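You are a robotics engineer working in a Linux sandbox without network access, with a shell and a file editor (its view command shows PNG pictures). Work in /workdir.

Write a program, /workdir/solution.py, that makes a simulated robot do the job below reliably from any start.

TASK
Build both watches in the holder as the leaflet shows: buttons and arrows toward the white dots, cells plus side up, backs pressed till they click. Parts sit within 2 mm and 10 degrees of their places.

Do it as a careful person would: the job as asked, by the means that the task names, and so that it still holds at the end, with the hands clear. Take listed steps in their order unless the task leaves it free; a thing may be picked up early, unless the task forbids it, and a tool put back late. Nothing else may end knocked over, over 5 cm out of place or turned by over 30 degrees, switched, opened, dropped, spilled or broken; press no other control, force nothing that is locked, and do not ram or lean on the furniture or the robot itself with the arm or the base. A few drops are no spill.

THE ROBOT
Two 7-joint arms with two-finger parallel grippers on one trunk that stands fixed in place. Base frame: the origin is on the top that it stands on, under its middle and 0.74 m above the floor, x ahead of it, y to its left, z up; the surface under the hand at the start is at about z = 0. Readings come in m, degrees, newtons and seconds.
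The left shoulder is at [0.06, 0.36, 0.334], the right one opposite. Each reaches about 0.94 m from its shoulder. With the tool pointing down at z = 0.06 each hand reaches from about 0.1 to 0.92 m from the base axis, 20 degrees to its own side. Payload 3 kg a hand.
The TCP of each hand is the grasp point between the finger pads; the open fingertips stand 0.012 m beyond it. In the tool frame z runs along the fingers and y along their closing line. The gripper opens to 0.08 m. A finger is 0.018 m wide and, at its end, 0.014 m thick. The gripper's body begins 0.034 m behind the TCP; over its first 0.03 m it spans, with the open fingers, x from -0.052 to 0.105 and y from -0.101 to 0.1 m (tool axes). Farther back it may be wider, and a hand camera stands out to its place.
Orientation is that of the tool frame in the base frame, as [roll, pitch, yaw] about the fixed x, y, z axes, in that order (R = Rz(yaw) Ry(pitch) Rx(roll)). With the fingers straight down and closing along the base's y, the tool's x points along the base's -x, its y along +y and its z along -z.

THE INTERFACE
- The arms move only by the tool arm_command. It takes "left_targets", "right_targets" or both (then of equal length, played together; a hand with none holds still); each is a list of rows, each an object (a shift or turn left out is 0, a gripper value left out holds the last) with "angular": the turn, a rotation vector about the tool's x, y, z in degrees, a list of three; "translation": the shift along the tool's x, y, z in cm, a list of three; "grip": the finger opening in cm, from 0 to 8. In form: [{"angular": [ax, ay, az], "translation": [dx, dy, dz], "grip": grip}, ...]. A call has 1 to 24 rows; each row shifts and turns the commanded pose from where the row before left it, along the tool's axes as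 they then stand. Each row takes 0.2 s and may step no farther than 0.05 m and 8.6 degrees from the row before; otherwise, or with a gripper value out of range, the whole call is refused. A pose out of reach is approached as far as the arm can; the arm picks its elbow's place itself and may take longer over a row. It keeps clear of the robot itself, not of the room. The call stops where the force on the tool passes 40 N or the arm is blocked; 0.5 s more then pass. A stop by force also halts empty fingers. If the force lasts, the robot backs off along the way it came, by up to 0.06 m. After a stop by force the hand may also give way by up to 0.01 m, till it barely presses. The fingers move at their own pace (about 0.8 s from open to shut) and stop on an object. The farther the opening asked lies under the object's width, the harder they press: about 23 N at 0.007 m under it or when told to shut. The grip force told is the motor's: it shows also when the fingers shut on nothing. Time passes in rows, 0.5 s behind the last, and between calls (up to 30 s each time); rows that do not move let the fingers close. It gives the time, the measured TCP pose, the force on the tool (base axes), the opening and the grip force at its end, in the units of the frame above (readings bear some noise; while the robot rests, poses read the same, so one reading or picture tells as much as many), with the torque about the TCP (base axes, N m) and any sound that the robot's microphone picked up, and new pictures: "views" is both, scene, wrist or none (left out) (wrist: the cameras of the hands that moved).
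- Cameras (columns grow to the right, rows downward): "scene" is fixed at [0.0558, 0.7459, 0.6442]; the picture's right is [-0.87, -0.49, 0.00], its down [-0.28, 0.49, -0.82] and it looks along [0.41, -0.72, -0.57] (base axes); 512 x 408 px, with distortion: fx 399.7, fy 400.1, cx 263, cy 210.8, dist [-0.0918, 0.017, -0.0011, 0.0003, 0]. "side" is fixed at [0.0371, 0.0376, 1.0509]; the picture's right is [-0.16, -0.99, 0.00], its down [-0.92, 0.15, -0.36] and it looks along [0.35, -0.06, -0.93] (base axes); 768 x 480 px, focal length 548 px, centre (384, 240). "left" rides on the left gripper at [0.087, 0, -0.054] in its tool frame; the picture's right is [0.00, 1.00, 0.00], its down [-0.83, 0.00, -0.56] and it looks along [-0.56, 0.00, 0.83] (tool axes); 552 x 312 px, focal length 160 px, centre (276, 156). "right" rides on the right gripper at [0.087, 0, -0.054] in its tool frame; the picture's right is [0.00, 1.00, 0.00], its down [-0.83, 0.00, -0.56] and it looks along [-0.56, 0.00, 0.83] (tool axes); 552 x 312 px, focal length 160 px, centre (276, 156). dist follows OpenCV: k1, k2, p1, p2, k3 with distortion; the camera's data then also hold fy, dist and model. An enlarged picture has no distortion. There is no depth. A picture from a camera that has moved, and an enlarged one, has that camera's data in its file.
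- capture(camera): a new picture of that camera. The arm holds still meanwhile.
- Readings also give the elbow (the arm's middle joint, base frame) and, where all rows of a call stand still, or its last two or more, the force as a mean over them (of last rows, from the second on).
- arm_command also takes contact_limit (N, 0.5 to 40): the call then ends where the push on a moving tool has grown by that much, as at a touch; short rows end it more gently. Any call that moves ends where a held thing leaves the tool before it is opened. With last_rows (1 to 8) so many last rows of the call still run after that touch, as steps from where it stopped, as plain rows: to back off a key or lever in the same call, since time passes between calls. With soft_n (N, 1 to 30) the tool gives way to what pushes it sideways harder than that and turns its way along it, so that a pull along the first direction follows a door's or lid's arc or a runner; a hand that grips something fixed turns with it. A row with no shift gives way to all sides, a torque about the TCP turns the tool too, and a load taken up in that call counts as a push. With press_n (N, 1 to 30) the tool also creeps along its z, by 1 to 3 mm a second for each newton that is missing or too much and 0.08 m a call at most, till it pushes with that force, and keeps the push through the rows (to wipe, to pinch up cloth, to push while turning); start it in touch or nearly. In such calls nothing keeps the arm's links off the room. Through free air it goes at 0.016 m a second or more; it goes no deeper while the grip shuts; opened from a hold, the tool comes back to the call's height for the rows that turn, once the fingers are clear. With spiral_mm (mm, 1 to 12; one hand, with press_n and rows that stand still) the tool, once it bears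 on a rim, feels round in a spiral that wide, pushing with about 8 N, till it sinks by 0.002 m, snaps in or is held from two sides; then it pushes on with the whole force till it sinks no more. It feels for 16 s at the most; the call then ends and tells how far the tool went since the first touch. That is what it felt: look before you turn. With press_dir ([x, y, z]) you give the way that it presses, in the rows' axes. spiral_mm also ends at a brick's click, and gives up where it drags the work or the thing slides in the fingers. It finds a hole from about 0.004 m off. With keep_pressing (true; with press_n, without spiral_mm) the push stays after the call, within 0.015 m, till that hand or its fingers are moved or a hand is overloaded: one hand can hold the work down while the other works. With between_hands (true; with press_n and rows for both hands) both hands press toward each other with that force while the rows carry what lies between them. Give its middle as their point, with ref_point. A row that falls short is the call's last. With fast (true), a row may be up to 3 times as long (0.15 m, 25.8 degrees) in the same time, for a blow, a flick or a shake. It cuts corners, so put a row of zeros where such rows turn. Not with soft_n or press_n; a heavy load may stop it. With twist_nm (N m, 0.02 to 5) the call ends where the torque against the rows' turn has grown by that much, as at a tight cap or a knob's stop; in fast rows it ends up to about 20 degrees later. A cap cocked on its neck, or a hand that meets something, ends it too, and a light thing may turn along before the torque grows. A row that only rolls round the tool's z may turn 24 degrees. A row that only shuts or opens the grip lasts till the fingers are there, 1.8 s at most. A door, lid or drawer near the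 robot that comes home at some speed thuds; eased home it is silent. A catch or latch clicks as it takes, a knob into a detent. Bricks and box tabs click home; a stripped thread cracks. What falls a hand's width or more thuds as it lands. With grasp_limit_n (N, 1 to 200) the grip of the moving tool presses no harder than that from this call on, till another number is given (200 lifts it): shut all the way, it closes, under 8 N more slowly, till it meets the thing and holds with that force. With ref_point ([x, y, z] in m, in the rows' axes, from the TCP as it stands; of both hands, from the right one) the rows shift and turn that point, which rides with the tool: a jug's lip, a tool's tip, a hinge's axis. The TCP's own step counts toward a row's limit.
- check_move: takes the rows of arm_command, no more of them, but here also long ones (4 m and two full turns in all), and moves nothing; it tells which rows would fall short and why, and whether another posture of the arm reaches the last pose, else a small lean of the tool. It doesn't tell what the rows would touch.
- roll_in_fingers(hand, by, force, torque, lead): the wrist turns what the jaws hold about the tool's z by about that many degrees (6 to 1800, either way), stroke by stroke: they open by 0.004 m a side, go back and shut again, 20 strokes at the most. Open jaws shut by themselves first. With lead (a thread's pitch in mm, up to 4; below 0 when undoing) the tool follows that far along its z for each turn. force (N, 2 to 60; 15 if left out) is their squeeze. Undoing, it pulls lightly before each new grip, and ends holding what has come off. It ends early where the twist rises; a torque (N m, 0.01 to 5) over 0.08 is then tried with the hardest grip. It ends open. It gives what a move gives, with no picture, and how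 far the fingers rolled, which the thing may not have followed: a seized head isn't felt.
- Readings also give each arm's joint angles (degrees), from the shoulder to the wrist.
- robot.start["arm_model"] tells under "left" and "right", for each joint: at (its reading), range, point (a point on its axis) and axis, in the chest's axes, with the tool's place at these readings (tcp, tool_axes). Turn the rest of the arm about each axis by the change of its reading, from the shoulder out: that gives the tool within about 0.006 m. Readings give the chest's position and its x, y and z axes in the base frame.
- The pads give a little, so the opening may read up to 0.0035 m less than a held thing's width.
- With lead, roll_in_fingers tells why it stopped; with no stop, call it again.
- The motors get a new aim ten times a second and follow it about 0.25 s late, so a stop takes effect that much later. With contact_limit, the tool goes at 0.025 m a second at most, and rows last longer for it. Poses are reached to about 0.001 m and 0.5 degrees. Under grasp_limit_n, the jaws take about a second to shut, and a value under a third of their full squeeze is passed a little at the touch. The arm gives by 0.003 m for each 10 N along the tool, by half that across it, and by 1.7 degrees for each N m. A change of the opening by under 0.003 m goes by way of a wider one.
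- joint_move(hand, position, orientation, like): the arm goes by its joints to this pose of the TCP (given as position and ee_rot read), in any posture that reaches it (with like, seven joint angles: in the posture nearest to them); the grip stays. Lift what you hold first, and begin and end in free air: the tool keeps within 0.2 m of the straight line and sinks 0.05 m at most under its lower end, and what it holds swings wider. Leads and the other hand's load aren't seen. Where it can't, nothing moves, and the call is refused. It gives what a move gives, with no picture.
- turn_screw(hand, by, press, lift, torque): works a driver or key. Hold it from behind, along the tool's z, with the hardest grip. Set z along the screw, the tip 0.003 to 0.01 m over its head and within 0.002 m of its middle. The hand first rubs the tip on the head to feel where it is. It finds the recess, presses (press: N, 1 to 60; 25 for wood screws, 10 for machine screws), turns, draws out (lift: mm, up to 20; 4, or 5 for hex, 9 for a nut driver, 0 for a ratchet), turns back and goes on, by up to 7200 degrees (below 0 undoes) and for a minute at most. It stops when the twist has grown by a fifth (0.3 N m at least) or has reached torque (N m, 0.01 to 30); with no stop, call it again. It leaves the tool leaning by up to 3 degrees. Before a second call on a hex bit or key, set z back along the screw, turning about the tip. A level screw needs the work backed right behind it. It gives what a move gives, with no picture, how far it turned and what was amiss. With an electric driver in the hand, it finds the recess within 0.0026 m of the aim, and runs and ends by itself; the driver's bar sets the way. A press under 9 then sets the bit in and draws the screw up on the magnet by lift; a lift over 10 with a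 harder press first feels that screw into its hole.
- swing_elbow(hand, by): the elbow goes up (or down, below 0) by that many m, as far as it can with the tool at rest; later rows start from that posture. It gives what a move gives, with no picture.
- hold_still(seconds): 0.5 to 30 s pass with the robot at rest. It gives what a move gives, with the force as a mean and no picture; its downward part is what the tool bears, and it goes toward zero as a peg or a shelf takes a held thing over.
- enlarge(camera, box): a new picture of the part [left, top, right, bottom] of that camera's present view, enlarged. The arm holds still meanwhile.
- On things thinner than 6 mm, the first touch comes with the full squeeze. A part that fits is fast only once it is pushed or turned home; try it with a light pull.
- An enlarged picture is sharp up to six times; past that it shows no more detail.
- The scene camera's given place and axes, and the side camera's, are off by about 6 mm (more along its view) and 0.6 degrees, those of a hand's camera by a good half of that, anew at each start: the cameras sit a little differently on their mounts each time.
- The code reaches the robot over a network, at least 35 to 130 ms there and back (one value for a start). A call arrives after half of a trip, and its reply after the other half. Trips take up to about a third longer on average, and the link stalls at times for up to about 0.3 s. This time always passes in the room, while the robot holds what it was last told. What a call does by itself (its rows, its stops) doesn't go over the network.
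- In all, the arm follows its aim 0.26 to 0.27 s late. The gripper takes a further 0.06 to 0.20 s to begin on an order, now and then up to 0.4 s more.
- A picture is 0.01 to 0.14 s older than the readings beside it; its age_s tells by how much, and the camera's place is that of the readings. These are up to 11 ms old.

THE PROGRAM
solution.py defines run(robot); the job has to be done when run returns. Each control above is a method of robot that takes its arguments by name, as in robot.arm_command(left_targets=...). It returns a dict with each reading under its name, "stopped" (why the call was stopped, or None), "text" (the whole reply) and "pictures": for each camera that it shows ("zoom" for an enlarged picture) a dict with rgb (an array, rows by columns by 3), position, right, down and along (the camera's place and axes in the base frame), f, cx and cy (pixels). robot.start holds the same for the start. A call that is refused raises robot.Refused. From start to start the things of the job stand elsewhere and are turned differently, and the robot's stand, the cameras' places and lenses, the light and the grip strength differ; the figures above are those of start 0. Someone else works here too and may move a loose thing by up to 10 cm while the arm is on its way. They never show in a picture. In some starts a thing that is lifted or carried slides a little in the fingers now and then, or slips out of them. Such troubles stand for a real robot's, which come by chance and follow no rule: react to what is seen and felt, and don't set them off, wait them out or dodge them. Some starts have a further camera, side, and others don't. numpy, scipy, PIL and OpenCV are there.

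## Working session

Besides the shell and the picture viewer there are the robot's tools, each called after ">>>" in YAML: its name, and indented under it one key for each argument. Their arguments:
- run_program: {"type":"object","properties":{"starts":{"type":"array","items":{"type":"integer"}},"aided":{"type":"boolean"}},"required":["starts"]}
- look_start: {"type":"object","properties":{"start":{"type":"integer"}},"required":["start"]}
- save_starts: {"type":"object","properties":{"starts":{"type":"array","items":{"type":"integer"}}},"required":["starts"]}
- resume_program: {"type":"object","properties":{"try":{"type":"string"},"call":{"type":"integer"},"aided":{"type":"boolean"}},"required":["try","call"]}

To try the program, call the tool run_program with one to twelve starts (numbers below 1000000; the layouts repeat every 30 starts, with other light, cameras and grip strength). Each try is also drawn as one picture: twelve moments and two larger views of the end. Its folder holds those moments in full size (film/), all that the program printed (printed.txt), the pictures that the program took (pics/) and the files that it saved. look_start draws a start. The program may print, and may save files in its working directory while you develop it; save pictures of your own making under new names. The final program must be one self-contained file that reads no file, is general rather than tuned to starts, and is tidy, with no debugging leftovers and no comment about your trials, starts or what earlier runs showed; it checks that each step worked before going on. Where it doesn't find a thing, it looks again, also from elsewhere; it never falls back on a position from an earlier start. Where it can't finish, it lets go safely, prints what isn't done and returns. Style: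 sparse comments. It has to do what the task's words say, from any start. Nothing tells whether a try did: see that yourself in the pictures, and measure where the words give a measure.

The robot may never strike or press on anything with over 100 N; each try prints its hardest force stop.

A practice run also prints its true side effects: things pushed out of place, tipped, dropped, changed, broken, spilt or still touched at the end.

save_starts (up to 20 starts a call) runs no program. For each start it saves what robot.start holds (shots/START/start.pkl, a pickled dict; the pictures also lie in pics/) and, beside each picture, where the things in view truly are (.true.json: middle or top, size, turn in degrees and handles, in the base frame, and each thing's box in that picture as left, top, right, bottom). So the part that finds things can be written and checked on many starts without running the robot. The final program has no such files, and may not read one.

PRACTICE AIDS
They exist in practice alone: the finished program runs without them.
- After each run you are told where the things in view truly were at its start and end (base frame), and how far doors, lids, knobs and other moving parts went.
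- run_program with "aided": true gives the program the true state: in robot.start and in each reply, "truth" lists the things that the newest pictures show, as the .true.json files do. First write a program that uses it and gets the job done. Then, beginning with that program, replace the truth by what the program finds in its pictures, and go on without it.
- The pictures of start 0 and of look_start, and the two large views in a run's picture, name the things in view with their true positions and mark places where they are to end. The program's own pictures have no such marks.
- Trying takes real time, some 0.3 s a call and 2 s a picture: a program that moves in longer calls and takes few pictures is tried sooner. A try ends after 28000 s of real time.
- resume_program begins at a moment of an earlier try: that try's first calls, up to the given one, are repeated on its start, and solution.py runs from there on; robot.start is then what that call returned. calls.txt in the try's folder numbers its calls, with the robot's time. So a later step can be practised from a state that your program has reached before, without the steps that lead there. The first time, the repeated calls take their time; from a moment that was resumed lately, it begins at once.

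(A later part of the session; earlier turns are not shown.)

View /workdir/view/side.png

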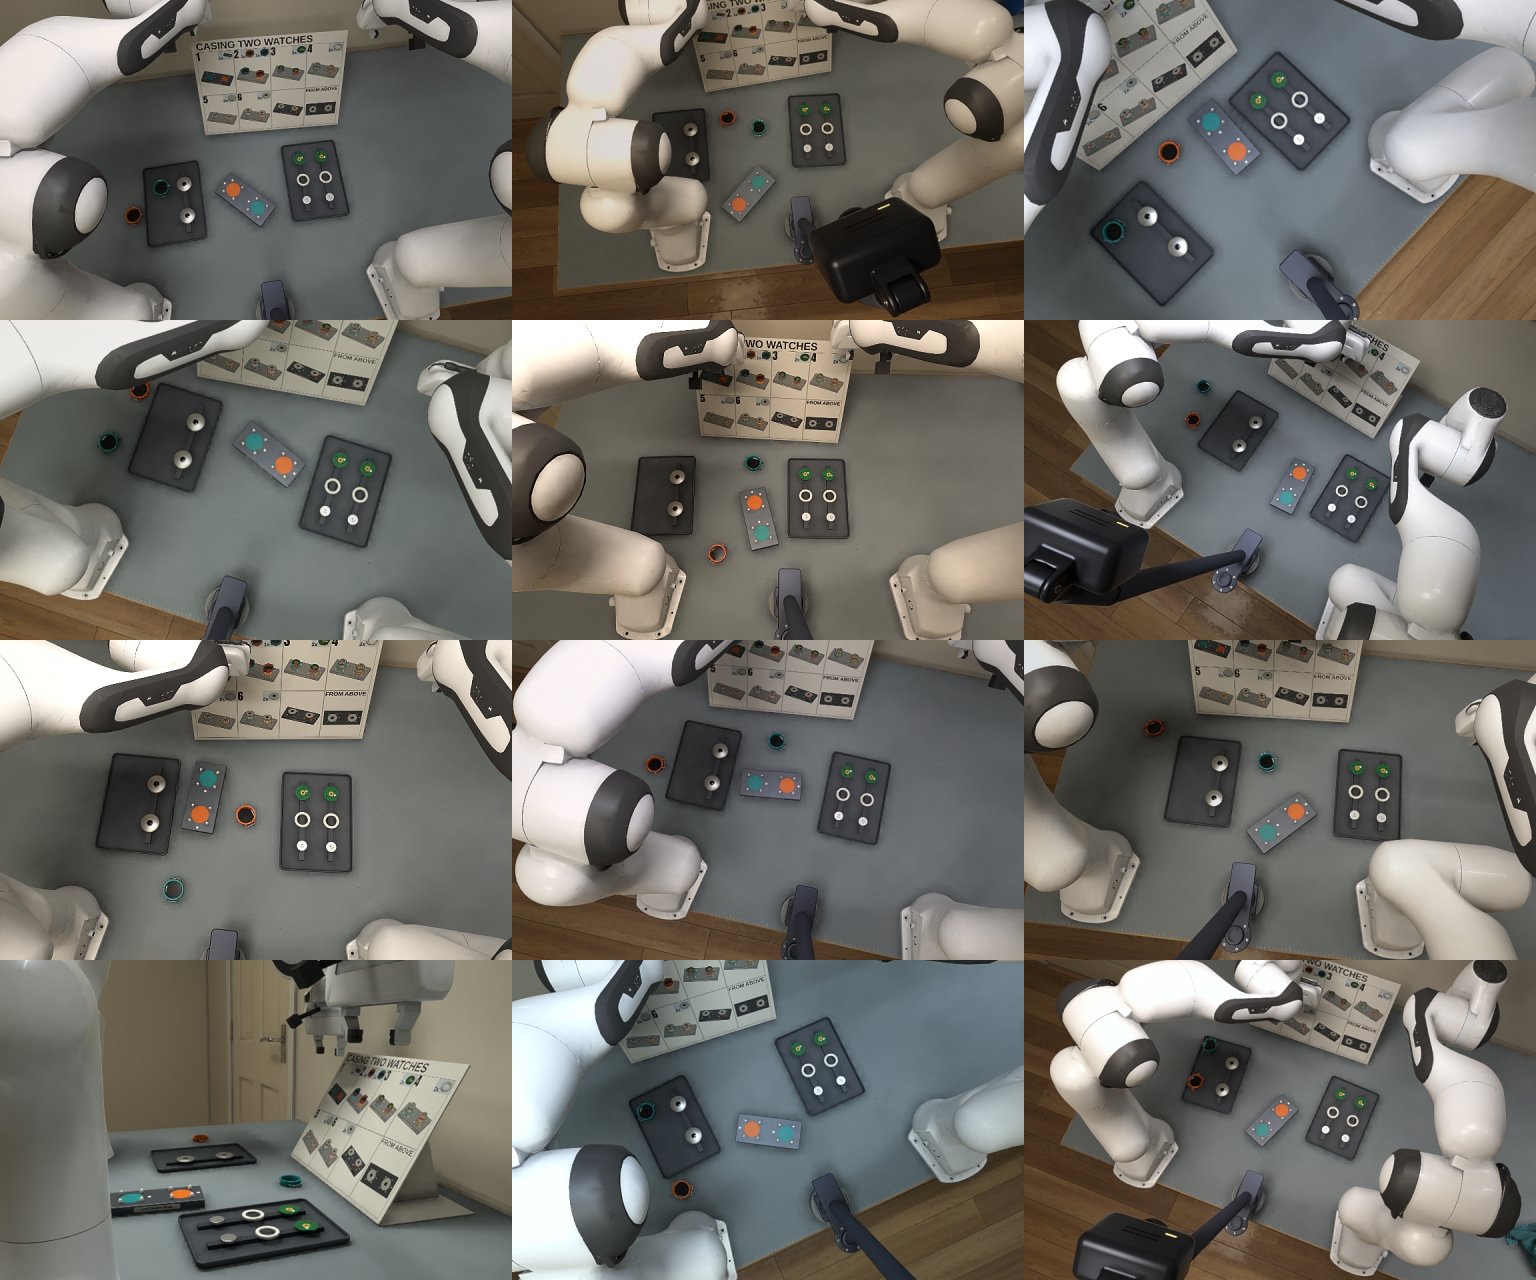

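View /workdir/view/scene.png

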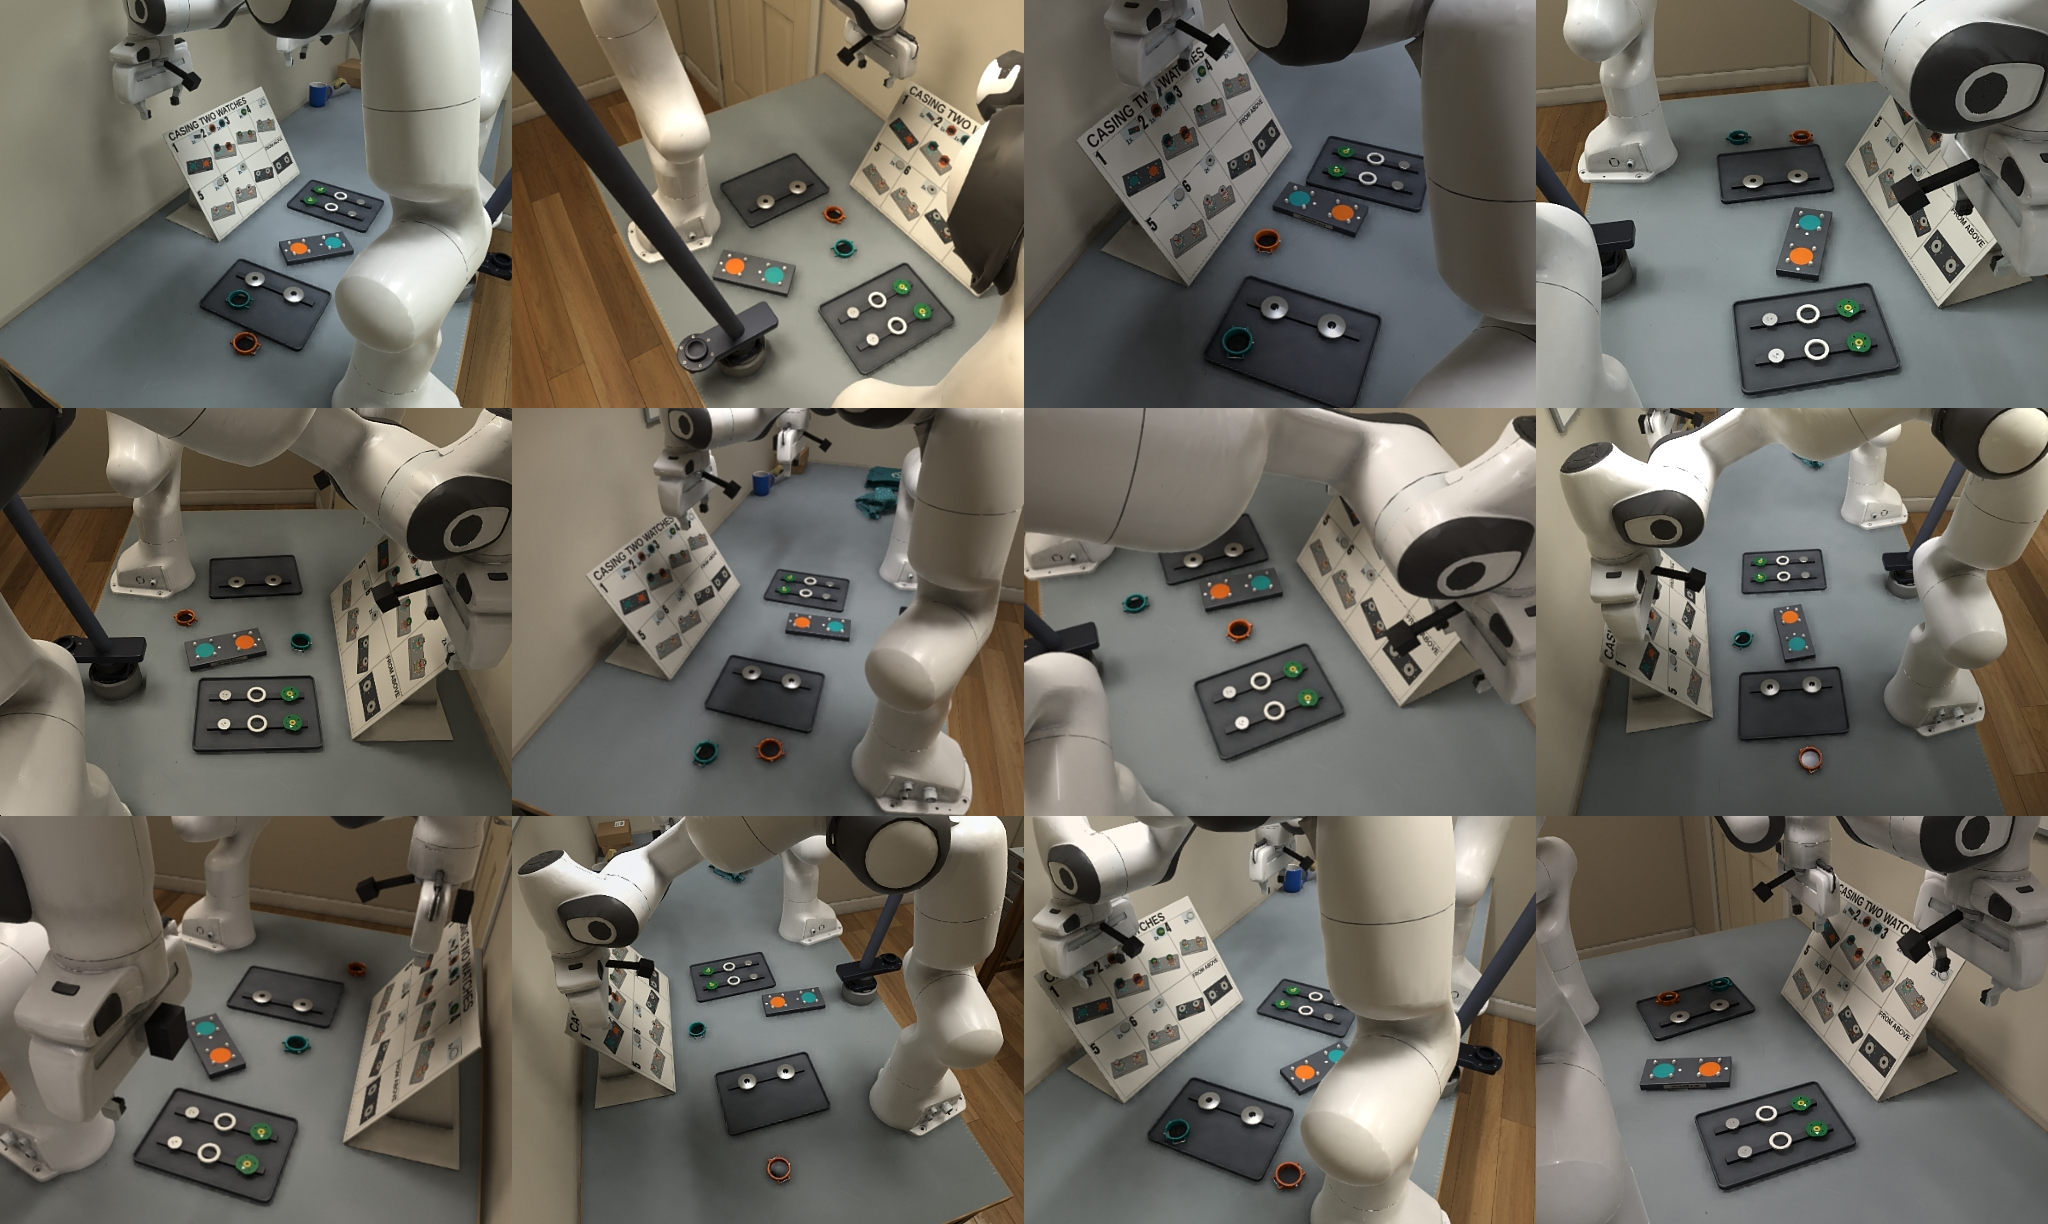

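```bash
cd /workdir; cat > dev/layouts.py <<'E'
import json,glob
for s in range(30):
    T={}
    best=[]
    for c in ['side','scene']:
        t=json.load(open(f'shots/{s}/pics/000_{c}.true.json'))['things']
        for a in t:
            T[(a['name'],tuple(a['centre']))]=a
    print(s,len(T),' | '.join(f"{a['name'].split()[0][:3]}{a['name'].split()[-1][:2]} {a['centre'][0]*1000:.0f},{a['centre'][1]*1000:.0f},{a['centre'][2]*1000:.0f} y{a['yaw']:.0f}"+(f" T{a['tilt']}" if a['tilt'] else '') for a in sorted(T.values(),key=lambda a:a['name'])))
E
python3 dev/layouts.py
```

```text
0 12 coice 283,-144,15 y-92 | coice 281,-212,15 y-52 | grebo 411,-147,14 y-67 | grebo 410,-215,14 y-112 | orash 317,356,7 y-90 | steco 387,204,15 y-89 | steco 291,203,15 y-89 | teash 386,271,11 y-81 | twiho 314,32,13 y43 | watle 622,-90,133 y-94 | whiri 345,-146,15 y-92 | whiri 343,-214,15 y-92
1 14 castr 290,345,6 y-90 | coice 238,-51,15 y-93 | coice 234,-118,15 y-53 | grebo 365,-56,14 y-68 | grebo 363,-124,14 y-113 | movtr 298,-88,6 y-93 | orash 368,190,7 y18 | steco 338,309,15 y-90 | steco 242,309,15 y-90 | teash 325,96,7 y77 | twiho 115,145,13 y133 | watle 576,52,133 y-86 | whiri 300,-54,15 y-93 | whiri 296,-122,15 y-93
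2 13 coice 228,-201,15 y-90 | coice 228,-269,15 y-50 | grebo 356,-200,14 y-65 | grebo 357,-268,14 y-110 | movtr 290,-235,6 y-90 | orash 419,23,7 y-167 | steco 351,158,15 y-90 | steco 255,159,15 y-90 | teash 380,235,11 y-164 | twiho 355,-88,13 y175 | watle 586,-52,133 y-94 | whiri 290,-201,15 y-90 | whiri 290,-269,15 y-90
3 14 castr 340,245,6 y-90 | coice 278,-151,15 y-90 | coice 278,-219,15 y-50 | grebo 406,-150,14 y-65 | grebo 406,-218,14 y-110 | movtr 340,-185,6 y-90 | orash 425,369,7 y82 | steco 388,209,15 y-90 | steco 292,209,15 y-90 | teash 278,396,7 y62 | twiho 368,17,13 y-111 | watle 624,50,133 y-82 | whiri 340,-151,15 y-90 | whiri 340,-219,15 y-90
4 14 castr 291,353,6 y-87 | coice 228,-51,15 y-90 | coice 228,-119,15 y-50 | grebo 356,-50,14 y-65 | grebo 356,-118,14 y-110 | movtr 290,-85,6 y-90 | orash 124,190,7 y52 | steco 340,320,15 y-87 | steco 244,315,15 y-87 | teash 394,101,7 y-18 | twiho 223,82,13 y14 | watle 570,52,133 y-92 | whiri 290,-51,15 y-90 | whiri 290,-119,15 y-90
5 14 castr 340,245,6 y-90 | coice 274,-144,15 y-90 | coice 275,-212,15 y-50 | grebo 402,-141,14 y-65 | grebo 403,-209,14 y-110 | movtr 337,-177,6 y-90 | orash 289,391,7 y115 | steco 388,209,15 y-90 | steco 292,209,15 y-90 | teash 410,431,7 y-10 | twiho 271,-6,13 y5 | watle 651,64,133 y-93 | whiri 336,-143,15 y-90 | whiri 337,-211,15 y-90
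6 14 castr 340,245,6 y-90 | coice 275,-151,15 y-87 | coice 279,-218,15 y-47 | grebo 403,-142,14 y-62 | grebo 407,-210,14 y-107 | movtr 339,-181,6 y-87 | orash 336,-14,7 y-57 | steco 388,209,15 y-90 | steco 292,209,15 y-90 | teash 145,134,7 y88 | twiho 369,91,13 y175 | watle 634,-62,133 y-84 | whiri 337,-147,15 y-87 | whiri 341,-215,15 y-87
7 13 castr 340,345,6 y-90 | coice 278,-54,15 y-90 | coice 277,-122,15 y-50 | grebo 405,-54,14 y-65 | grebo 405,-122,14 y-110 | orash 309,481,7 y-160 | steco 388,309,15 y-90 | steco 292,309,15 y-90 | teash 454,158,7 y-37 | twiho 324,147,13 y-82 | watle 636,176,133 y-83 | whiri 340,-54,15 y-90 | whiri 339,-122,15 y-90
8 13 coice 238,-251,15 y-90 | coice 238,-319,15 y-50 | grebo 365,-249,14 y-65 | grebo 367,-317,14 y-110 | movtr 300,-284,6 y-90 | orash 424,304,7 y30 | steco 338,109,15 y-90 | steco 242,109,15 y-90 | teash 360,-14,7 y-60 | twiho 198,-70,13 y-46 | watle 587,-7,133 y-87 | whiri 300,-250,15 y-90 | whiri 300,-318,15 y-90
9 14 castr 340,245,6 y-90 | coice 278,-151,15 y-90 | coice 278,-219,15 y-50 | grebo 406,-150,14 y-65 | grebo 406,-218,14 y-110 | movtr 340,-185,6 y-90 | orash 375,430,7 y-173 | steco 388,209,15 y-90 | steco 292,209,15 y-90 | teash 475,5,7 y-178 | twiho 197,-18,13 y-5 | watle 639,-30,133 y-94 | whiri 340,-151,15 y-90 | whiri 340,-219,15 y-90
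10 14 castr 351,290,6 y-87 | coice 278,-101,15 y-90 | coice 278,-169,15 y-50 | grebo 405,-100,14 y-65 | grebo 406,-168,14 y-110 | movtr 340,-135,6 y-90 | orash 187,336,7 y147 | steco 401,256,15 y-87 | steco 305,251,15 y-87 | teash 418,344,11 y44 | twiho 233,66,13 y58 | watle 633,112,133 y-96 | whiri 340,-101,15 y-90 | whiri 340,-169,15 y-90
11 14 castr 337,249,6 y-86 | coice 288,-148,15 y-93 | coice 284,-216,15 y-53 | grebo 415,-153,14 y-68 | grebo 413,-221,14 y-113 | movtr 348,-185,6 y-93 | orash 288,305,11 y69 | steco 388,216,15 y-86 | steco 292,210,15 y-86 | teash 421,312,11 y90 | twiho 255,22,13 y-23 | watle 641,9,133 y-89 | whiri 350,-151,15 y-93 | whiri 346,-219,15 y-93
12 14 castr 300,292,6 y-85 | coice 228,-107,15 y-87 | coice 232,-174,15 y-47 | grebo 356,-98,14 y-62 | grebo 360,-166,14 y-107 | movtr 292,-137,6 y-87 | orash 179,130,7 y-154 | steco 350,260,15 y-85 | steco 255,252,15 y-85 | teash 368,334,11 y15 | twiho 337,79,13 y82 | watle 569,141,133 y-87 | whiri 290,-103,15 y-87 | whiri 294,-171,15 y-87
13 13 coice 233,-155,15 y-90 | coice 234,-223,15 y-50 | grebo 361,-153,14 y-65 | grebo 362,-221,14 y-110 | movtr 296,-189,6 y-90 | orash 282,11,7 y82 | steco 338,209,15 y-90 | steco 242,209,15 y-90 | teash 380,123,7 y83 | twiho 142,34,13 y-82 | watle 567,2,133 y-84 | whiri 295,-155,15 y-90 | whiri 296,-223,15 y-90
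14 14 castr 341,240,6 y-88 | coice 278,-151,15 y-90 | coice 278,-219,15 y-50 | grebo 405,-150,14 y-65 | grebo 406,-218,14 y-110 | movtr 340,-185,6 y-90 | orash 230,395,7 y161 | steco 390,206,15 y-88 | steco 294,203,15 y-88 | teash 419,-27,7 y-71 | twiho 219,33,13 y-23 | watle 631,103,133 y-96 | whiri 340,-151,15 y-90 | whiri 340,-219,15 y-90
15 13 coice 224,-203,15 y-88 | coice 226,-271,15 y-48 | grebo 351,-198,14 y-63 | grebo 354,-266,14 y-108 | movtr 287,-235,6 y-88 | orash 367,18,7 y65 | steco 338,159,15 y-90 | steco 242,159,15 y-90 | teash 368,237,11 y-72 | twiho 220,-16,13 y-171 | watle 595,43,133 y-86 | whiri 286,-201,15 y-88 | whiri 288,-269,15 y-88
16 14 castr 340,295,6 y-90 | coice 278,-101,15 y-90 | coice 278,-169,15 y-50 | grebo 405,-100,14 y-65 | grebo 406,-168,14 y-110 | movtr 340,-135,6 y-90 | orash 428,166,7 y30 | steco 388,259,15 y-90 | steco 292,259,15 y-90 | teash 348,457,7 y132 | twiho 279,50,13 y147 | watle 622,-17,133 y-102 | whiri 340,-101,15 y-90 | whiri 340,-169,15 y-90
17 14 castr 340,195,6 y-90 | coice 278,-201,15 y-90 | coice 278,-269,15 y-50 | grebo 406,-200,14 y-65 | grebo 407,-268,14 y-110 | movtr 340,-235,6 y-90 | orash 428,313,7 y175 | steco 388,159,15 y-90 | steco 292,159,15 y-90 | teash 254,64,7 y-85 | twiho 341,-59,13 y16 | watle 607,-147,133 y-100 | whiri 340,-201,15 y-90 | whiri 340,-269,15 y-90
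18 14 castr 340,245,6 y-90 | coice 278,-151,15 y-90 | coice 278,-219,15 y-50 | grebo 406,-150,14 y-65 | grebo 406,-218,14 y-110 | movtr 340,-185,6 y-90 | orash 436,-20,7 y128 | steco 388,209,15 y-90 | steco 292,209,15 y-90 | teash 393,109,7 y140 | twiho 267,-1,13 y-14 | watle 633,101,133 y-95 | whiri 340,-151,15 y-90 | whiri 340,-219,15 y-90
19 14 castr 350,241,6 y-96 | coice 284,-146,15 y-88 | coice 286,-214,15 y-48 | grebo 411,-141,14 y-63 | grebo 415,-209,14 y-108 | movtr 347,-178,6 y-88 | orash 198,272,7 y-128 | steco 394,200,15 y-96 | steco 298,210,15 y-96 | teash 431,19,7 y-108 | twiho 290,-16,13 y-12 | watle 622,53,133 y-89 | whiri 346,-144,15 y-88 | whiri 348,-212,15 y-88
20 14 castr 340,245,6 y-90 | coice 285,-143,15 y-92 | coice 283,-211,15 y-52 | grebo 413,-145,14 y-67 | grebo 412,-213,14 y-112 | movtr 346,-178,6 y-92 | orash 334,385,7 y-156 | steco 388,209,15 y-90 | steco 292,209,15 y-90 | teash 388,276,11 y-82 | twiho 170,75,13 y172 | watle 617,41,133 y-99 | whiri 347,-144,15 y-92 | whiri 345,-212,15 y-92
21 13 coice 281,-200,15 y-88 | coice 283,-268,15 y-48 | grebo 408,-195,14 y-63 | grebo 411,-263,14 y-108 | movtr 344,-232,6 y-88 | orash 383,-2,7 y69 | steco 388,159,15 y-90 | steco 292,159,15 y-90 | teash 162,94,7 y162 | twiho 194,-52,13 y7 | watle 623,-82,133 y-97 | whiri 343,-198,15 y-88 | whiri 345,-266,15 y-88
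22 13 coice 178,-151,15 y-90 | coice 178,-219,15 y-50 | grebo 306,-150,14 y-65 | grebo 306,-218,14 y-110 | movtr 240,-185,6 y-90 | orash 144,-1,7 y-152 | steco 288,209,15 y-90 | steco 192,209,15 y-90 | teash 217,417,7 y119 | twiho 305,15,13 y176 | watle 512,91,133 y-90 | whiri 240,-151,15 y-90 | whiri 240,-219,15 y-90
23 14 castr 341,245,6 y-102 | coice 278,-151,15 y-90 | coice 278,-219,15 y-50 | grebo 406,-150,14 y-65 | grebo 406,-218,14 y-110 | movtr 340,-185,6 y-90 | orash 452,353,7 y139 | steco 380,200,15 y-102 | steco 286,220,15 y-102 | teash 242,122,7 y-136 | twiho 330,-33,13 y-175 | watle 606,-106,133 y-90 | whiri 340,-151,15 y-90 | whiri 340,-219,15 y-90
24 13 coice 230,-241,15 y-92 | coice 228,-309,15 y-52 | grebo 358,-245,14 y-67 | grebo 356,-313,14 y-112 | movtr 291,-277,6 y-92 | orash 164,17,7 y5 | steco 338,109,15 y-90 | steco 242,109,15 y-90 | teash 338,176,11 y-82 | twiho 330,-58,13 y-24 | watle 600,-64,133 y-94 | whiri 292,-243,15 y-92 | whiri 290,-311,15 y-92
25 14 castr 340,245,6 y-90 | coice 284,-146,15 y-94 | coice 279,-214,15 y-54 | grebo 411,-154,14 y-69 | grebo 407,-222,14 y-114 | movtr 343,-184,6 y-94 | orash 187,114,7 y-110 | steco 388,209,15 y-90 | steco 292,209,15 y-90 | teash 425,283,11 y138 | twiho 364,22,13 y-1 | watle 642,-63,133 y-97 | whiri 346,-150,15 y-94 | whiri 341,-218,15 y-94
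26 14 castr 293,304,6 y-87 | coice 237,-95,15 y-94 | coice 233,-163,15 y-54 | grebo 365,-103,14 y-69 | grebo 361,-171,14 y-114 | movtr 297,-133,6 y-94 | orash 275,360,11 y108 | steco 343,270,15 y-87 | steco 247,265,15 y-87 | teash 426,76,7 y6 | twiho 152,67,13 y-180 | watle 609,92,133 y-90 | whiri 299,-99,15 y-94 | whiri 295,-167,15 y-94
27 14 castr 336,338,6 y-88 | coice 275,-44,15 y-88 | coice 277,-112,15 y-48 | grebo 402,-40,14 y-63 | grebo 405,-108,14 y-108 | movtr 337,-77,6 y-88 | orash 242,381,11 y172 | steco 385,304,15 y-88 | steco 289,301,15 y-88 | teash 418,479,7 y-155 | twiho 399,125,13 y41 | watle 628,97,133 y-95 | whiri 337,-43,15 y-88 | whiri 338,-111,15 y-88
28 13 coice 275,-162,15 y-83 | coice 284,-230,15 y-43 | grebo 401,-145,14 y-58 | grebo 411,-212,14 y-103 | movtr 341,-188,6 y-83 | orash 382,419,7 y-14 | steco 388,209,15 y-90 | steco 292,209,15 y-90 | teash 419,54,7 y-80 | twiho 205,19,13 y-25 | watle 622,-71,133 y-98 | whiri 336,-154,15 y-83 | whiri 345,-222,15 y-83
29 14 castr 340,245,6 y-90 | coice 278,-151,15 y-90 | coice 278,-219,15 y-50 | grebo 405,-150,14 y-65 | grebo 406,-218,14 y-110 | movtr 340,-185,6 y-90 | orash 420,297,11 y33 | steco 388,209,15 y-90 | steco 292,209,15 y-90 | teash 443,129,7 y13 | twiho 333,19,13 y161 | watle 620,88,133 y-99 | whiri 340,-151,15 y-90 | whiri 340,-219,15 y-90
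```

```bash
cd /workdir; cat > dev/base.py <<'E'
import numpy as np, cv2, pickle
from scipy.spatial.transform import Rotation as Rot

def down(yaw, lean=0.0):
    return (Rot.from_euler('z', yaw, degrees=True) * Rot.from_euler('y', lean, degrees=True)).as_matrix() @ np.diag([-1., 1, -1])

class Arm:
    def __init__(s, robot, name):
        s.robot, s.name = robot, name
        s.read(robot.start)
        s.p, s.R = s.mp.copy(), s.mR.copy()
    def read(s, r):
        s.r = r
        s.mp = np.array(r[s.name + '_position'])
        s.mR = Rot.from_euler('xyz', r[s.name + '_ee_rot'], degrees=True).as_matrix()
    def rows(s, p, R, grip=None, step=0.045, turn=8.0):
        rv = Rot.from_matrix(s.R.T @ R).as_rotvec()
        n = max(1, int(np.ceil(max(np.linalg.norm(p - s.p) / step, np.degrees(np.linalg.norm(rv)) / turn))))
        out = []
        for i in range(n):
            Ri = s.R @ Rot.from_rotvec(rv * i / n).as_matrix()
            row = dict(translation=(Ri.T @ (p - s.p) / n * 100).tolist(), angular=np.degrees(rv / n).tolist())
            if grip is not None: row['grip'] = grip * 100
            out.append(row)
        return out
    def go(s, p, R=None, grip=None, step=0.045, **kw):
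        p = np.array(p, float); R = s.R if R is None else R
        rows = s.rows(p, R, grip, step)
        for i in range(0, len(rows), 24):
            r = s.robot.arm_command(**{s.name + '_targets': rows[i:i + 24]}, **kw)
            s.read(r)
            if r['stopped']: break
        s.p, s.R = p, R
        if r['stopped']: s.p, s.R = s.mp.copy(), s.mR.copy()
        print(s.name, 'go', np.round(p, 4), 'err mm', np.round((s.mp - p) * 1000, 2), 'deg', np.round(np.degrees(Rot.from_matrix(s.mR @ R.T).as_rotvec()), 2), r['stopped'], r[s.name+'_force'], r[s.name+'_joint angles'])
        return r

def project(c, P):
    d = np.asarray(P, float) - c['position']
    z = d @ c['along']
    return np.stack([c['cx'] + c['f'] * (d @ c['right']) / z, c['cy'] + c['f'] * (d @ c['down']) / z], -1)
E
cat dev/base.py > solution.py; cat >> solution.py <<'E'

def zoom(robot, arm, P, half, tag):
    c = robot.capture(camera=arm.name)['pictures'][arm.name]
    u, v = project(c, P)
    r = robot.enlarge(camera=arm.name, box=[int(u-half), int(v-half), int(u+half), int(v+half)])
    z = r['pictures']['zoom']
    print(tag, z['rgb'].shape, {k: v for k, v in z.items() if k != 'rgb'})
    cv2.imwrite(f'z_{tag}.png', z['rgb'][..., ::-1])
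    return r

def run(robot):
    print(robot.start['truth'])
    L, Rr = Arm(robot, 'left'), Arm(robot, 'right')
    for nm, box in (('a', [285, 45, 405, 135]), ('b', [400, 45, 522, 135]), ('c', [290, 120, 410, 205]), ('d', [400, 115, 522, 205])):
        r = robot.enlarge(camera='side', box=box)
        z = r['pictures']['zoom']
        cv2.imwrite(f'leaf_{nm}.png', z['rgb'][..., ::-1])
        print(z['rgb'].shape, z['f'])
    print(r['text'])
    L.go([0.35, 0.2, 0.3], down(0))
    L.go([0.314+0.04, 0.032, 0.10], down(0))
    zoom(robot, L, [0.314, 0.032, 0.02], 110, 'holder')
    zoom(robot, L, [0.314+0.03, 0.032+0.028, 0.02], 46, 'holder1')
    zoom(robot, L, [0.314-0.03, 0.032-0.028, 0.02], 46, 'holder2')
    L.go([0.314+0.04, 0.032, 0.05], down(0))
    zoom(robot, L, [0.314+0.03, 0.032+0.028, 0.02], 70, 'holder3')
    L.go([0.387, 0.204, 0.06], down(0))
    zoom(robot, L, [0.387, 0.204, 0.015], 46, 'back')
    L.go([0.386+0.03, 0.271, 0.06], down(0))
    zoom(robot, L, [0.386, 0.271, 0.011], 55, 'teal')
    L.go([0.317+0.06, 0.356, 0.06], down(0))
    zoom(robot, L, [0.317, 0.356, 0.007], 55, 'orange')
    L.go([0.317-0.03, 0.356, 0.04], down(0))
    zoom(robot, L, [0.317, 0.356, 0.007], 46, 'orange2')
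    Rr.go([0.35, -0.2, 0.3], down(0))
    Rr.go([0.411, -0.147, 0.06], down(0))
    zoom(robot, Rr, [0.411, -0.147, 0.014], 40, 'board')
    zoom(robot, Rr, [0.345, -0.147, 0.014], 46, 'ring')
    Rr.go([0.283+0.03, -0.144, 0.06], down(0))
    zoom(robot, Rr, [0.283, -0.144, 0.014], 40, 'cell')
    Rr.go([0.283-0.02, -0.18, 0.04], down(0))
    zoom(robot, Rr, [0.33, -0.18, 0.014], 70, 'all')
E
```

```text
(no output)
```

>>> run_program:
  starts: [0]
  aided: true

```text
start 0: the program ran to its end; ended at 19 s after 39 calls; force stops 0; side effects: none; picture: runs/003_start0/film.png
truly, at the start (base frame, m): twin case holder middle [0.314, 0.032, 0.013], turned 43.0 degrees; teal watch shell middle [0.386, 0.271, 0.011], turned -81.0 degrees; green display board middle [0.411, -0.147, 0.014], turned -67.0 degrees; white spacer ring middle [0.345, -0.146, 0.015], turned -92.0 degrees; coin cell middle [0.283, -0.144, 0.015], turned -92.0 degrees; orange watch shell middle [0.317, 0.356, 0.007], turned -90.0 degrees; green display board middle [0.41, -0.215, 0.014], turned -112.0 degrees; white spacer ring middle [0.343, -0.214, 0.015], turned -92.0 degrees; coin cell middle [0.281, -0.212, 0.015], turned -52.0 degrees; steel back cover middle [0.387, 0.204, 0.015], turned -89.0 degrees; steel back cover middle [0.291, 0.203, 0.015], turned -89.0 degrees; watch leaflet middle [0.622, -0.09, 0.133], turned -94.0 degrees
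truly, at the end (base frame, m): twin case holder middle [0.379, 0.026, 0.013], turned 44.0 degrees; teal watch shell middle [0.386, 0.271, 0.011], turned -81.0 degrees; green display board middle [0.411, -0.147, 0.014], turned -67.0 degrees; white spacer ring middle [0.345, -0.146, 0.015], turned -92.0 degrees; coin cell middle [0.283, -0.144, 0.015], turned -92.0 degrees; orange watch shell middle [0.317, 0.356, 0.007], turned -90.0 degrees; green display board middle [0.41, -0.215, 0.014], turned -112.0 degrees; white spacer ring middle [0.343, -0.214, 0.015], turned -92.0 degrees; coin cell middle [0.281, -0.212, 0.015], turned -52.0 degrees; steel back cover middle [0.387, 0.204, 0.015], turned -89.0 degrees; steel back cover middle [0.291, 0.203, 0.015], turned -89.0 degrees; movement tray middle [0.344, -0.18, 0.006], turned -92.0 degrees; case tray middle [0.338, 0.239, 0.006], turned -89.0 degrees; watch leaflet middle [0.622, -0.09, 0.133], turned -94.0 degrees
-0.8266]), 'f': 455.3, 'cx': 281.7, 'cy': 192.9, 'age_s': 0.021}
left go [0.377 0.356 0.06 ] err mm [-0.1  0.9  0. ] deg [-0.2 -0.1 -0. ] None [-0.3, -0.2, -0.1] [-16.1, 5.4, 13.3, 169.3, -11.2, 5.5, 8.2]
orange (312, 552, 3) {'position': array([0.29  , 0.3564, 0.1141]), 'right': array([ 8.e-04,  1.e+00, -1.e-04]), 'down': array([ 8.260e-01, -6.000e-04,  5.637e-01]), 'along': array([ 5.637e-01, -5.000e-04, -8.260e-01]), 'f': 455.3, 'cx': 278.8, 'cy': 323.3, 'age_s': 0.039}
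left go [0.287 0.356 0.04 ] err mm [0.5 0.7 0.3] deg [-0.  0. -0.] None [0.7, -0.6, -0.4] [-5.6, 10.4, -15.3, 169.6, -96.0, -2.7, 75.5]
orange2 (312, 552, 3) {'position': array([0.2009, 0.3561, 0.0943]), 'right': array([1.0e-04, 1.0e+00, 1.2e-03]), 'down': array([ 8.263e-01, -8.000e-04,  5.632e-01]), 'along': array([ 0.5632,  0.001 , -0.8263]), 'f': 544.3, 'cx': 279.4, 'cy': -27.1, 'age_s': 0.041}
right go [ 0.35 -0.2   0.3 ] err mm [ 0.  -1.  -0.6] deg [-0.2 -0.2 -0.1] None [-0.5, -0.2, -0.2] [13.0, -39.2, 15.6, 158.8, 11.0, 59.7, 19.7]
right go [ 0.411 -0.147  0.06 ] err mm [-0.4 -0.2  0.4] deg [-0.1  0.1  0. ] None [-0.2, 0.4, 0.3] [10.8, 14.3, 16.8, 152.7, -17.0, 14.3, 43.7]
board (312, 552, 3) {'position': array([ 0.324 , -0.1471,  0.1137]), 'right': array([6.e-04, 1.e+00, 5.e-04]), 'down': array([ 8.272e-01, -7.000e-04,  5.620e-01]), 'along': array([ 0.562 ,  0.    , -0.8272]), 'f': 626.0, 'cx': 276.0, 'cy': 81.9, 'age_s': 0.027}
ring (312, 552, 3) {'position': array([ 0.3241, -0.1473,  0.1137]), 'right': array([5.0e-04, 1.0e+00, 1.1e-03]), 'down': array([ 0.8267, -0.001 ,  0.5627]), 'along': array([ 5.627e-01,  6.000e-04, -8.267e-01]), 'f': 544.3, 'cx': 276.0, 'cy': 379.8, 'age_s': 0.044}
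right go [ 0.313 -0.144  0.06 ] err mm [-0.9 -1.1 -0.4] deg [ 0.  -0.1 -0. ] None [0.7, -0.6, 0.0] [17.6, 7.1, 17.8, 166.5, -18.2, 7.0, 53.3]
cell (312, 552, 3) {'position': array([ 0.2257, -0.1452,  0.1127]), 'right': array([2.0e-04, 1.0e+00, 1.1e-03]), 'down': array([ 8.262e-01, -8.000e-04,  5.633e-01]), 'along': array([ 0.5633,  0.0009, -0.8262]), 'f': 626.0, 'cx': 272.1, 'cy': 202.8, 'age_s': 0.046}
right go [ 0.263 -0.18   0.04 ] err mm [ 0.4 -0.1  0.5] deg [ 0.1 -0.1  0. ] None [-0.3, 0.0, -0.5] [39.4, 9.1, -10.8, 172.7, -44.9, -2.4, 73.7]
all (312, 552, 3) {'position': array([ 0.1768, -0.1805,  0.0931]), 'right': array([4.0e-04, 1.0e+00, 1.5e-03]), 'down': array([ 0.8267, -0.0013,  0.5627]), 'along': array([ 0.5627,  0.001 , -0.8267]), 'f': 357.7, 'cx': 276.0, 'cy': -35.7, 'age_s': 0.025}
```

```bash
cd /workdir/runs/003_start0; ls . pics film; cut -c1-330 printed.txt | head -40; cat calls.txt | head -20; cat > /workdir/dev/grid.py <<'E'
import sys, cv2, numpy as np
out, n, scale = sys.argv[1], int(sys.argv[2]), float(sys.argv[3])
l=[cv2.imread(f) for f in sys.argv[4:]]
l=[cv2.resize(i,None,fx=scale,fy=scale,interpolation=cv2.INTER_CUBIC if scale>1 else cv2.INTER_AREA) for i in l]
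h=max(i.shape[0] for i in l); w=max(i.shape[1] for i in l)
l=[cv2.copyMakeBorder(i,0,h-i.shape[0]+2,0,w-i.shape[1]+2,cv2.BORDER_CONSTANT) for i in l]
while len(l)%n: l.append(np.zeros_like(l[0]))
cv2.imwrite(out,np.vstack([np.hstack(l[i:i+n]) for i in range(0,len(l),n)]))
E
python3 /workdir/dev/grid.py /workdir/view/a.png 2 1 leaf_*.png;  python3 /workdir/dev/grid.py /workdir/view/b.png 3 1 z_*.png
```

```text
.:
calls.txt
film
film.png
leaf_a.png
leaf_b.png
leaf_c.png
leaf_d.png
pics
printed.txt
solution.py
z_all.png
z_back.png
z_board.png
z_cell.png
z_holder.png
z_holder1.png
z_holder2.png
z_holder3.png
z_orange.png
z_orange2.png
z_ring.png
z_teal.png

film:
00_0s.png
01_0s.png
02_6s.png
03_6s.png
04_6s.png
05_12s.png
06_12s.png
07_17s.png
08_17s.png
09_17s.png
10_19s.png
11_19s.png

pics:
000_left.json
000_left.png
000_right.json
000_right.png
000_scene.json
000_scene.png
000_side.json
000_side.png
001_zoom.json
001_zoom.png
002_zoom.json
002_zoom.png
003_zoom.json
003_zoom.png
004_zoom.json
004_zoom.png
007_left.json
007_left.png
008_zoom.json
008_zoom.png
009_left.json
009_left.png
010_zoom.json
010_zoom.png
011_left.json
011_left.png
012_zoom.json
012_zoom.png
015_left.json
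015_left.png
016_zoom.json
016_zoom.png
018_left.json
018_left.png
019_zoom.json
019_zoom.png
021_left.json
021_left.png
022_zoom.json
022_zoom.png
024_left.json
024_left.png
025_zoom.json
025_zoom.png
028_left.json
028_left.png
029_zoom.json
029_zoom.png
032_right.json
032_right.png
033_zoom.json
033_zoom.png
034_right.json
034_right.png
035_zoom.json
035_zoom.png
038_right.json
038_right.png
039_zoom.json
039_zoom.png
041_right.json
041_right.png
042_zoom.json
042_zoom.png
[{'name': 'twin case holder', 'centre': [0.314, 0.032, 0.013], 'size': [0.17, 0.076, 0.026], 'yaw': 43.0, 'tilt': 0, 'foot_top_z': [0.0, 0.026]}, {'name': 'teal watch shell', 'centre': [0.386, 0.271, 0.011], 'size': [0.049, 0.057, 0.014], 'yaw': -81.0, 'tilt': 0, 'foot_top_z': [0.004, 0.018]}, {'name': 'green display board', 'ce
(480, 768, 3) 2921.7
(480, 768, 3) 2921.7
(480, 768, 3) 3093.5
(480, 768, 3) 2921.7
5.33 times; it has an f, cx and cy of its own
left go [0.35 0.2  0.3 ] err mm [ 0.4 -1.5 -0.5] deg [ 0.  -0.1  0.1] None [-0.2, 0.0, -0.5] [19.3, -38.1, 9.7, 158.7, 6.9, 59.0, 23.4]
left go [0.354 0.032 0.1  ] err mm [ 0.5  0.6 -0.2] deg [ 0.3  0.1 -0. ] None [0.2, 0.4, -0.2] [22.7, 10.4, 23.4, 148.4, -11.0, 22.7, 56.0]
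holder (312, 552, 3) {'position': array([0.2677, 0.0319, 0.154 ]), 'right': array([9.0e-04, 1.0e+00, 3.5e-03]), 'down': array([ 0.8269, -0.0027,  0.5624]), 'along': array([ 0.5624,  0.0024, -0.8269]), 'f': 227.6, 'cx': 277.4, 'cy': 218.4, 'age_s': 0.041}
holder1 (312, 552, 3) {'position': array([0.2681, 0.0322, 0.1537]), 'right': array([9.e-04, 1.e+00, 2.e-03]), 'down': array([ 0.8267, -0.0019,  0.5627]), 'along': array([ 0.5627,  0.0012, -0.8267]), 'f': 544.3, 'cx': 181.0, 'cy': 200.1, 'age_s': 0.034}
holder2 (312, 552, 3) {'position': array([0.2682, 0.0322, 0.1538]), 'right': array([7.0e-04, 1.0e+00, 1.5e-03]), 'down': array([ 0.8265, -0.0015,  0.563 ]), 'along': array([ 0.563 ,  0.0009, -0.8265]), 'f': 544.3, 'cx': 408.3, 'cy': 440.9, 'age_s': 0.02}
left go [0.354 0.032 0.05 ] err mm [0.5 1.5 0.9] deg [-0.  0. -0.] None [0.4, -0.4, 0.2] [27.3, 19.2, 16.7, 146.9, -20.4, 15.7, 62.8]
holder3 (312, 552, 3) {'position': array([0.268 , 0.0332, 0.1043]), 'right': array([3.0e-04, 1.0e+00, 1.2e-03]), 'down': array([ 0.8266, -0.0009,  0.5629]), 'along': array([ 0.5629,  0.0009, -0.8266]), 'f': 357.7, 'cx': 191.3, 'cy': 109.2, 'age_s': 0.04}
left go [0.387 0.204 0.06 ] err mm [-0.9  0.9 -1.4] deg [-0.2  0.  -0.1] None [-1.0, -1.3, -0.2] [5.3, 10.0, 15.9, 161.5, -16.0, 9.2, 36.7]
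back (312, 552, 3) {'position': array([0.2998, 0.205 , 0.1125]), 'right': array([ 3.e-04,  1.e+00, -4.e-04]), 'down': array([ 0.8261, -0.    ,  0.5635]), 'along': array([ 5.635e-01, -6.000e-04, -8.261e-01]), 'f': 544.3, 'cx': 279.4, 'cy': 84.8, 'age_s': 0.035}
left go [0.416 0.271 0.06 ] err mm [-0.9  1.9 -1.8] deg [-0.2  0.1 -0.1] None [0.3, 0.1, -0.5] [-4.2, 10.3, 14.3, 160.7, -14.3, 9.6, 23.9]
teal (312, 552, 3) {'position': array([0.3284, 0.2723, 0.1123]), 'right': array([3.e-04, 1.e+00, 1.e-04]), 'down': array([ 8.266e-01, -3.000e-04,  5.628e-01]), 'along': array([ 0.5628, -0.    , -0.8266]), 'f': 455.3, 'cx': 281.7, 'cy': 192.9, 'age_s': 0.021}
left go [0.377 0.356 0.06 ] err mm [-0.1  0.9  0. ] deg [-0.2 -0.1 -0. ] None [-0.3, -0.2, -0.1] [-16.1, 5.4, 13.3, 169.3, -11.2, 5.5, 8.2]
orange (312, 552, 3) {'position': array([0.29  , 0.3564, 0.1141]), 'right': array([ 8.e-04,  1.e+00, -1.e-04]), 'down': array([ 8.260e-01, -6.000e-04,  5.637e-01]), 'along': array([ 5.637e-01, -5.000e-04, -8.260e-01]), 'f': 455.3, 'cx': 278.8, 'cy': 323.3, 'age_s': 0.039}
left go [0.287 0.356 0.04 ] err mm [0.5 0.7 0.3] deg [-0.  0. -0.] None [0.7, -0.6, -0.4] [-5.6, 10.4, -15.3, 169.6, -96.0, -2.7, 75.5]
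orange2 (312, 552, 3) {'position': array([0.2009, 0.3561, 0.0943]), 'right': array([1.0e-04, 1.0e+00, 1.2e-03]), 'down': array([ 8.263e-01, -8.000e-04,  5.632e-01]), 'along': array([ 0.5632,  0.001 , -0.8263]), 'f': 544.3, 'cx': 279.4, 'cy': -27.1, 'age_s': 0.041}
right go [ 0.35 -0.2   0.3 ] err mm [ 0.  -1.  -0.6] deg [-0.2 -0.2 -0.1] None [-0.5, -0.2, -0.2] [13.0, -39.2, 15.6, 158.8, 11.0, 59.7, 19.7]
right go [ 0.411 -0.147  0.06 ] err mm [-0.4 -0.2  0.4] deg [-0.1  0.1  0. ] None [-0.2, 0.4, 0.3] [10.8, 14.3, 16.8, 152.7, -17.0, 14.3, 43.7]
board (312, 552, 3) {'position': array([ 0.324 , -0.1471,  0.1137]), 'right': array([6.e-04, 1.e+00, 5.e-04]), 'down': array([ 8.272e-01, -7.000e-04,  5.620e-01]), 'along': array([ 0.562 ,  0.    , -0.8272]), 'f': 626.0, 'cx': 276.0, 'cy': 81.9, 'age_s': 0.027}
ring (312, 552, 3) {'position': array([ 0.3241, -0.1473,  0.1137]), 'right': array([5.0e-04, 1.0e+00, 1.1e-03]), 'down': array([ 0.8267, -0.001 ,  0.5627]), 'along': array([ 5.627e-01,  6.000e-04, -8.267e-01]), 'f': 544.3, 'cx': 276.0, 'cy': 379.8, 'age_s': 0.044}
right go [ 0.313 -0.144  0.06 ] err mm [-0.9 -1.1 -0.4] deg [ 0.  -0.1 -0. ] None [0.7, -0.6, 0.0] [17.6, 7.1, 17.8, 166.5, -18.2, 7.0, 53.3]
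cell (312, 552, 3) {'position': array([ 0.2257, -0.1452,  0.1127]), 'right': array([2.0e-04, 1.0e+00, 1.1e-03]), 'down': array([ 8.262e-01, -8.000e-04,  5.633e-01]), 'along': array([ 0.5633,  0.0009, -0.8262]), 'f': 626.0, 'cx': 272.1, 'cy': 202.8, 'age_s': 0.046}
right go [ 0.263 -0.18   0.04 ] err mm [ 0.4 -0.1  0.5] deg [ 0.1 -0.1  0. ] None [-0.3, 0.0, -0.5] [39.4, 9.1, -10.8, 172.7, -44.9, -2.4, 73.7]
all (312, 552, 3) {'position': array([ 0.1768, -0.1805,  0.0931]), 'right': array([4.0e-04, 1.0e+00, 1.5e-03]), 'down': array([ 0.8267, -0.0013,  0.5627]), 'along': array([ 0.5627,  0.001 , -0.8267]), 'f': 357.7, 'cx': 276.0, 'cy': -35.7, 'age_s': 0.025}
1 0.1 s enlarge
2 0.2 s enlarge
3 0.3 s enlarge
4 0.4 s enlarge
5 2.6 s arm_command
6 4.3 s arm_command
7 4.4 s capture
8 4.5 s enlarge
9 4.5 s capture
10 4.6 s enlarge
11 4.7 s capture
12 4.7 s enlarge
13 5.7 s arm_command
14 5.8 s capture
15 5.9 s enlarge
16 7.3 s arm_command
17 7.3 s capture
18 7.4 s enlarge
19 8.4 s arm_command
20 8.4 s capture
```

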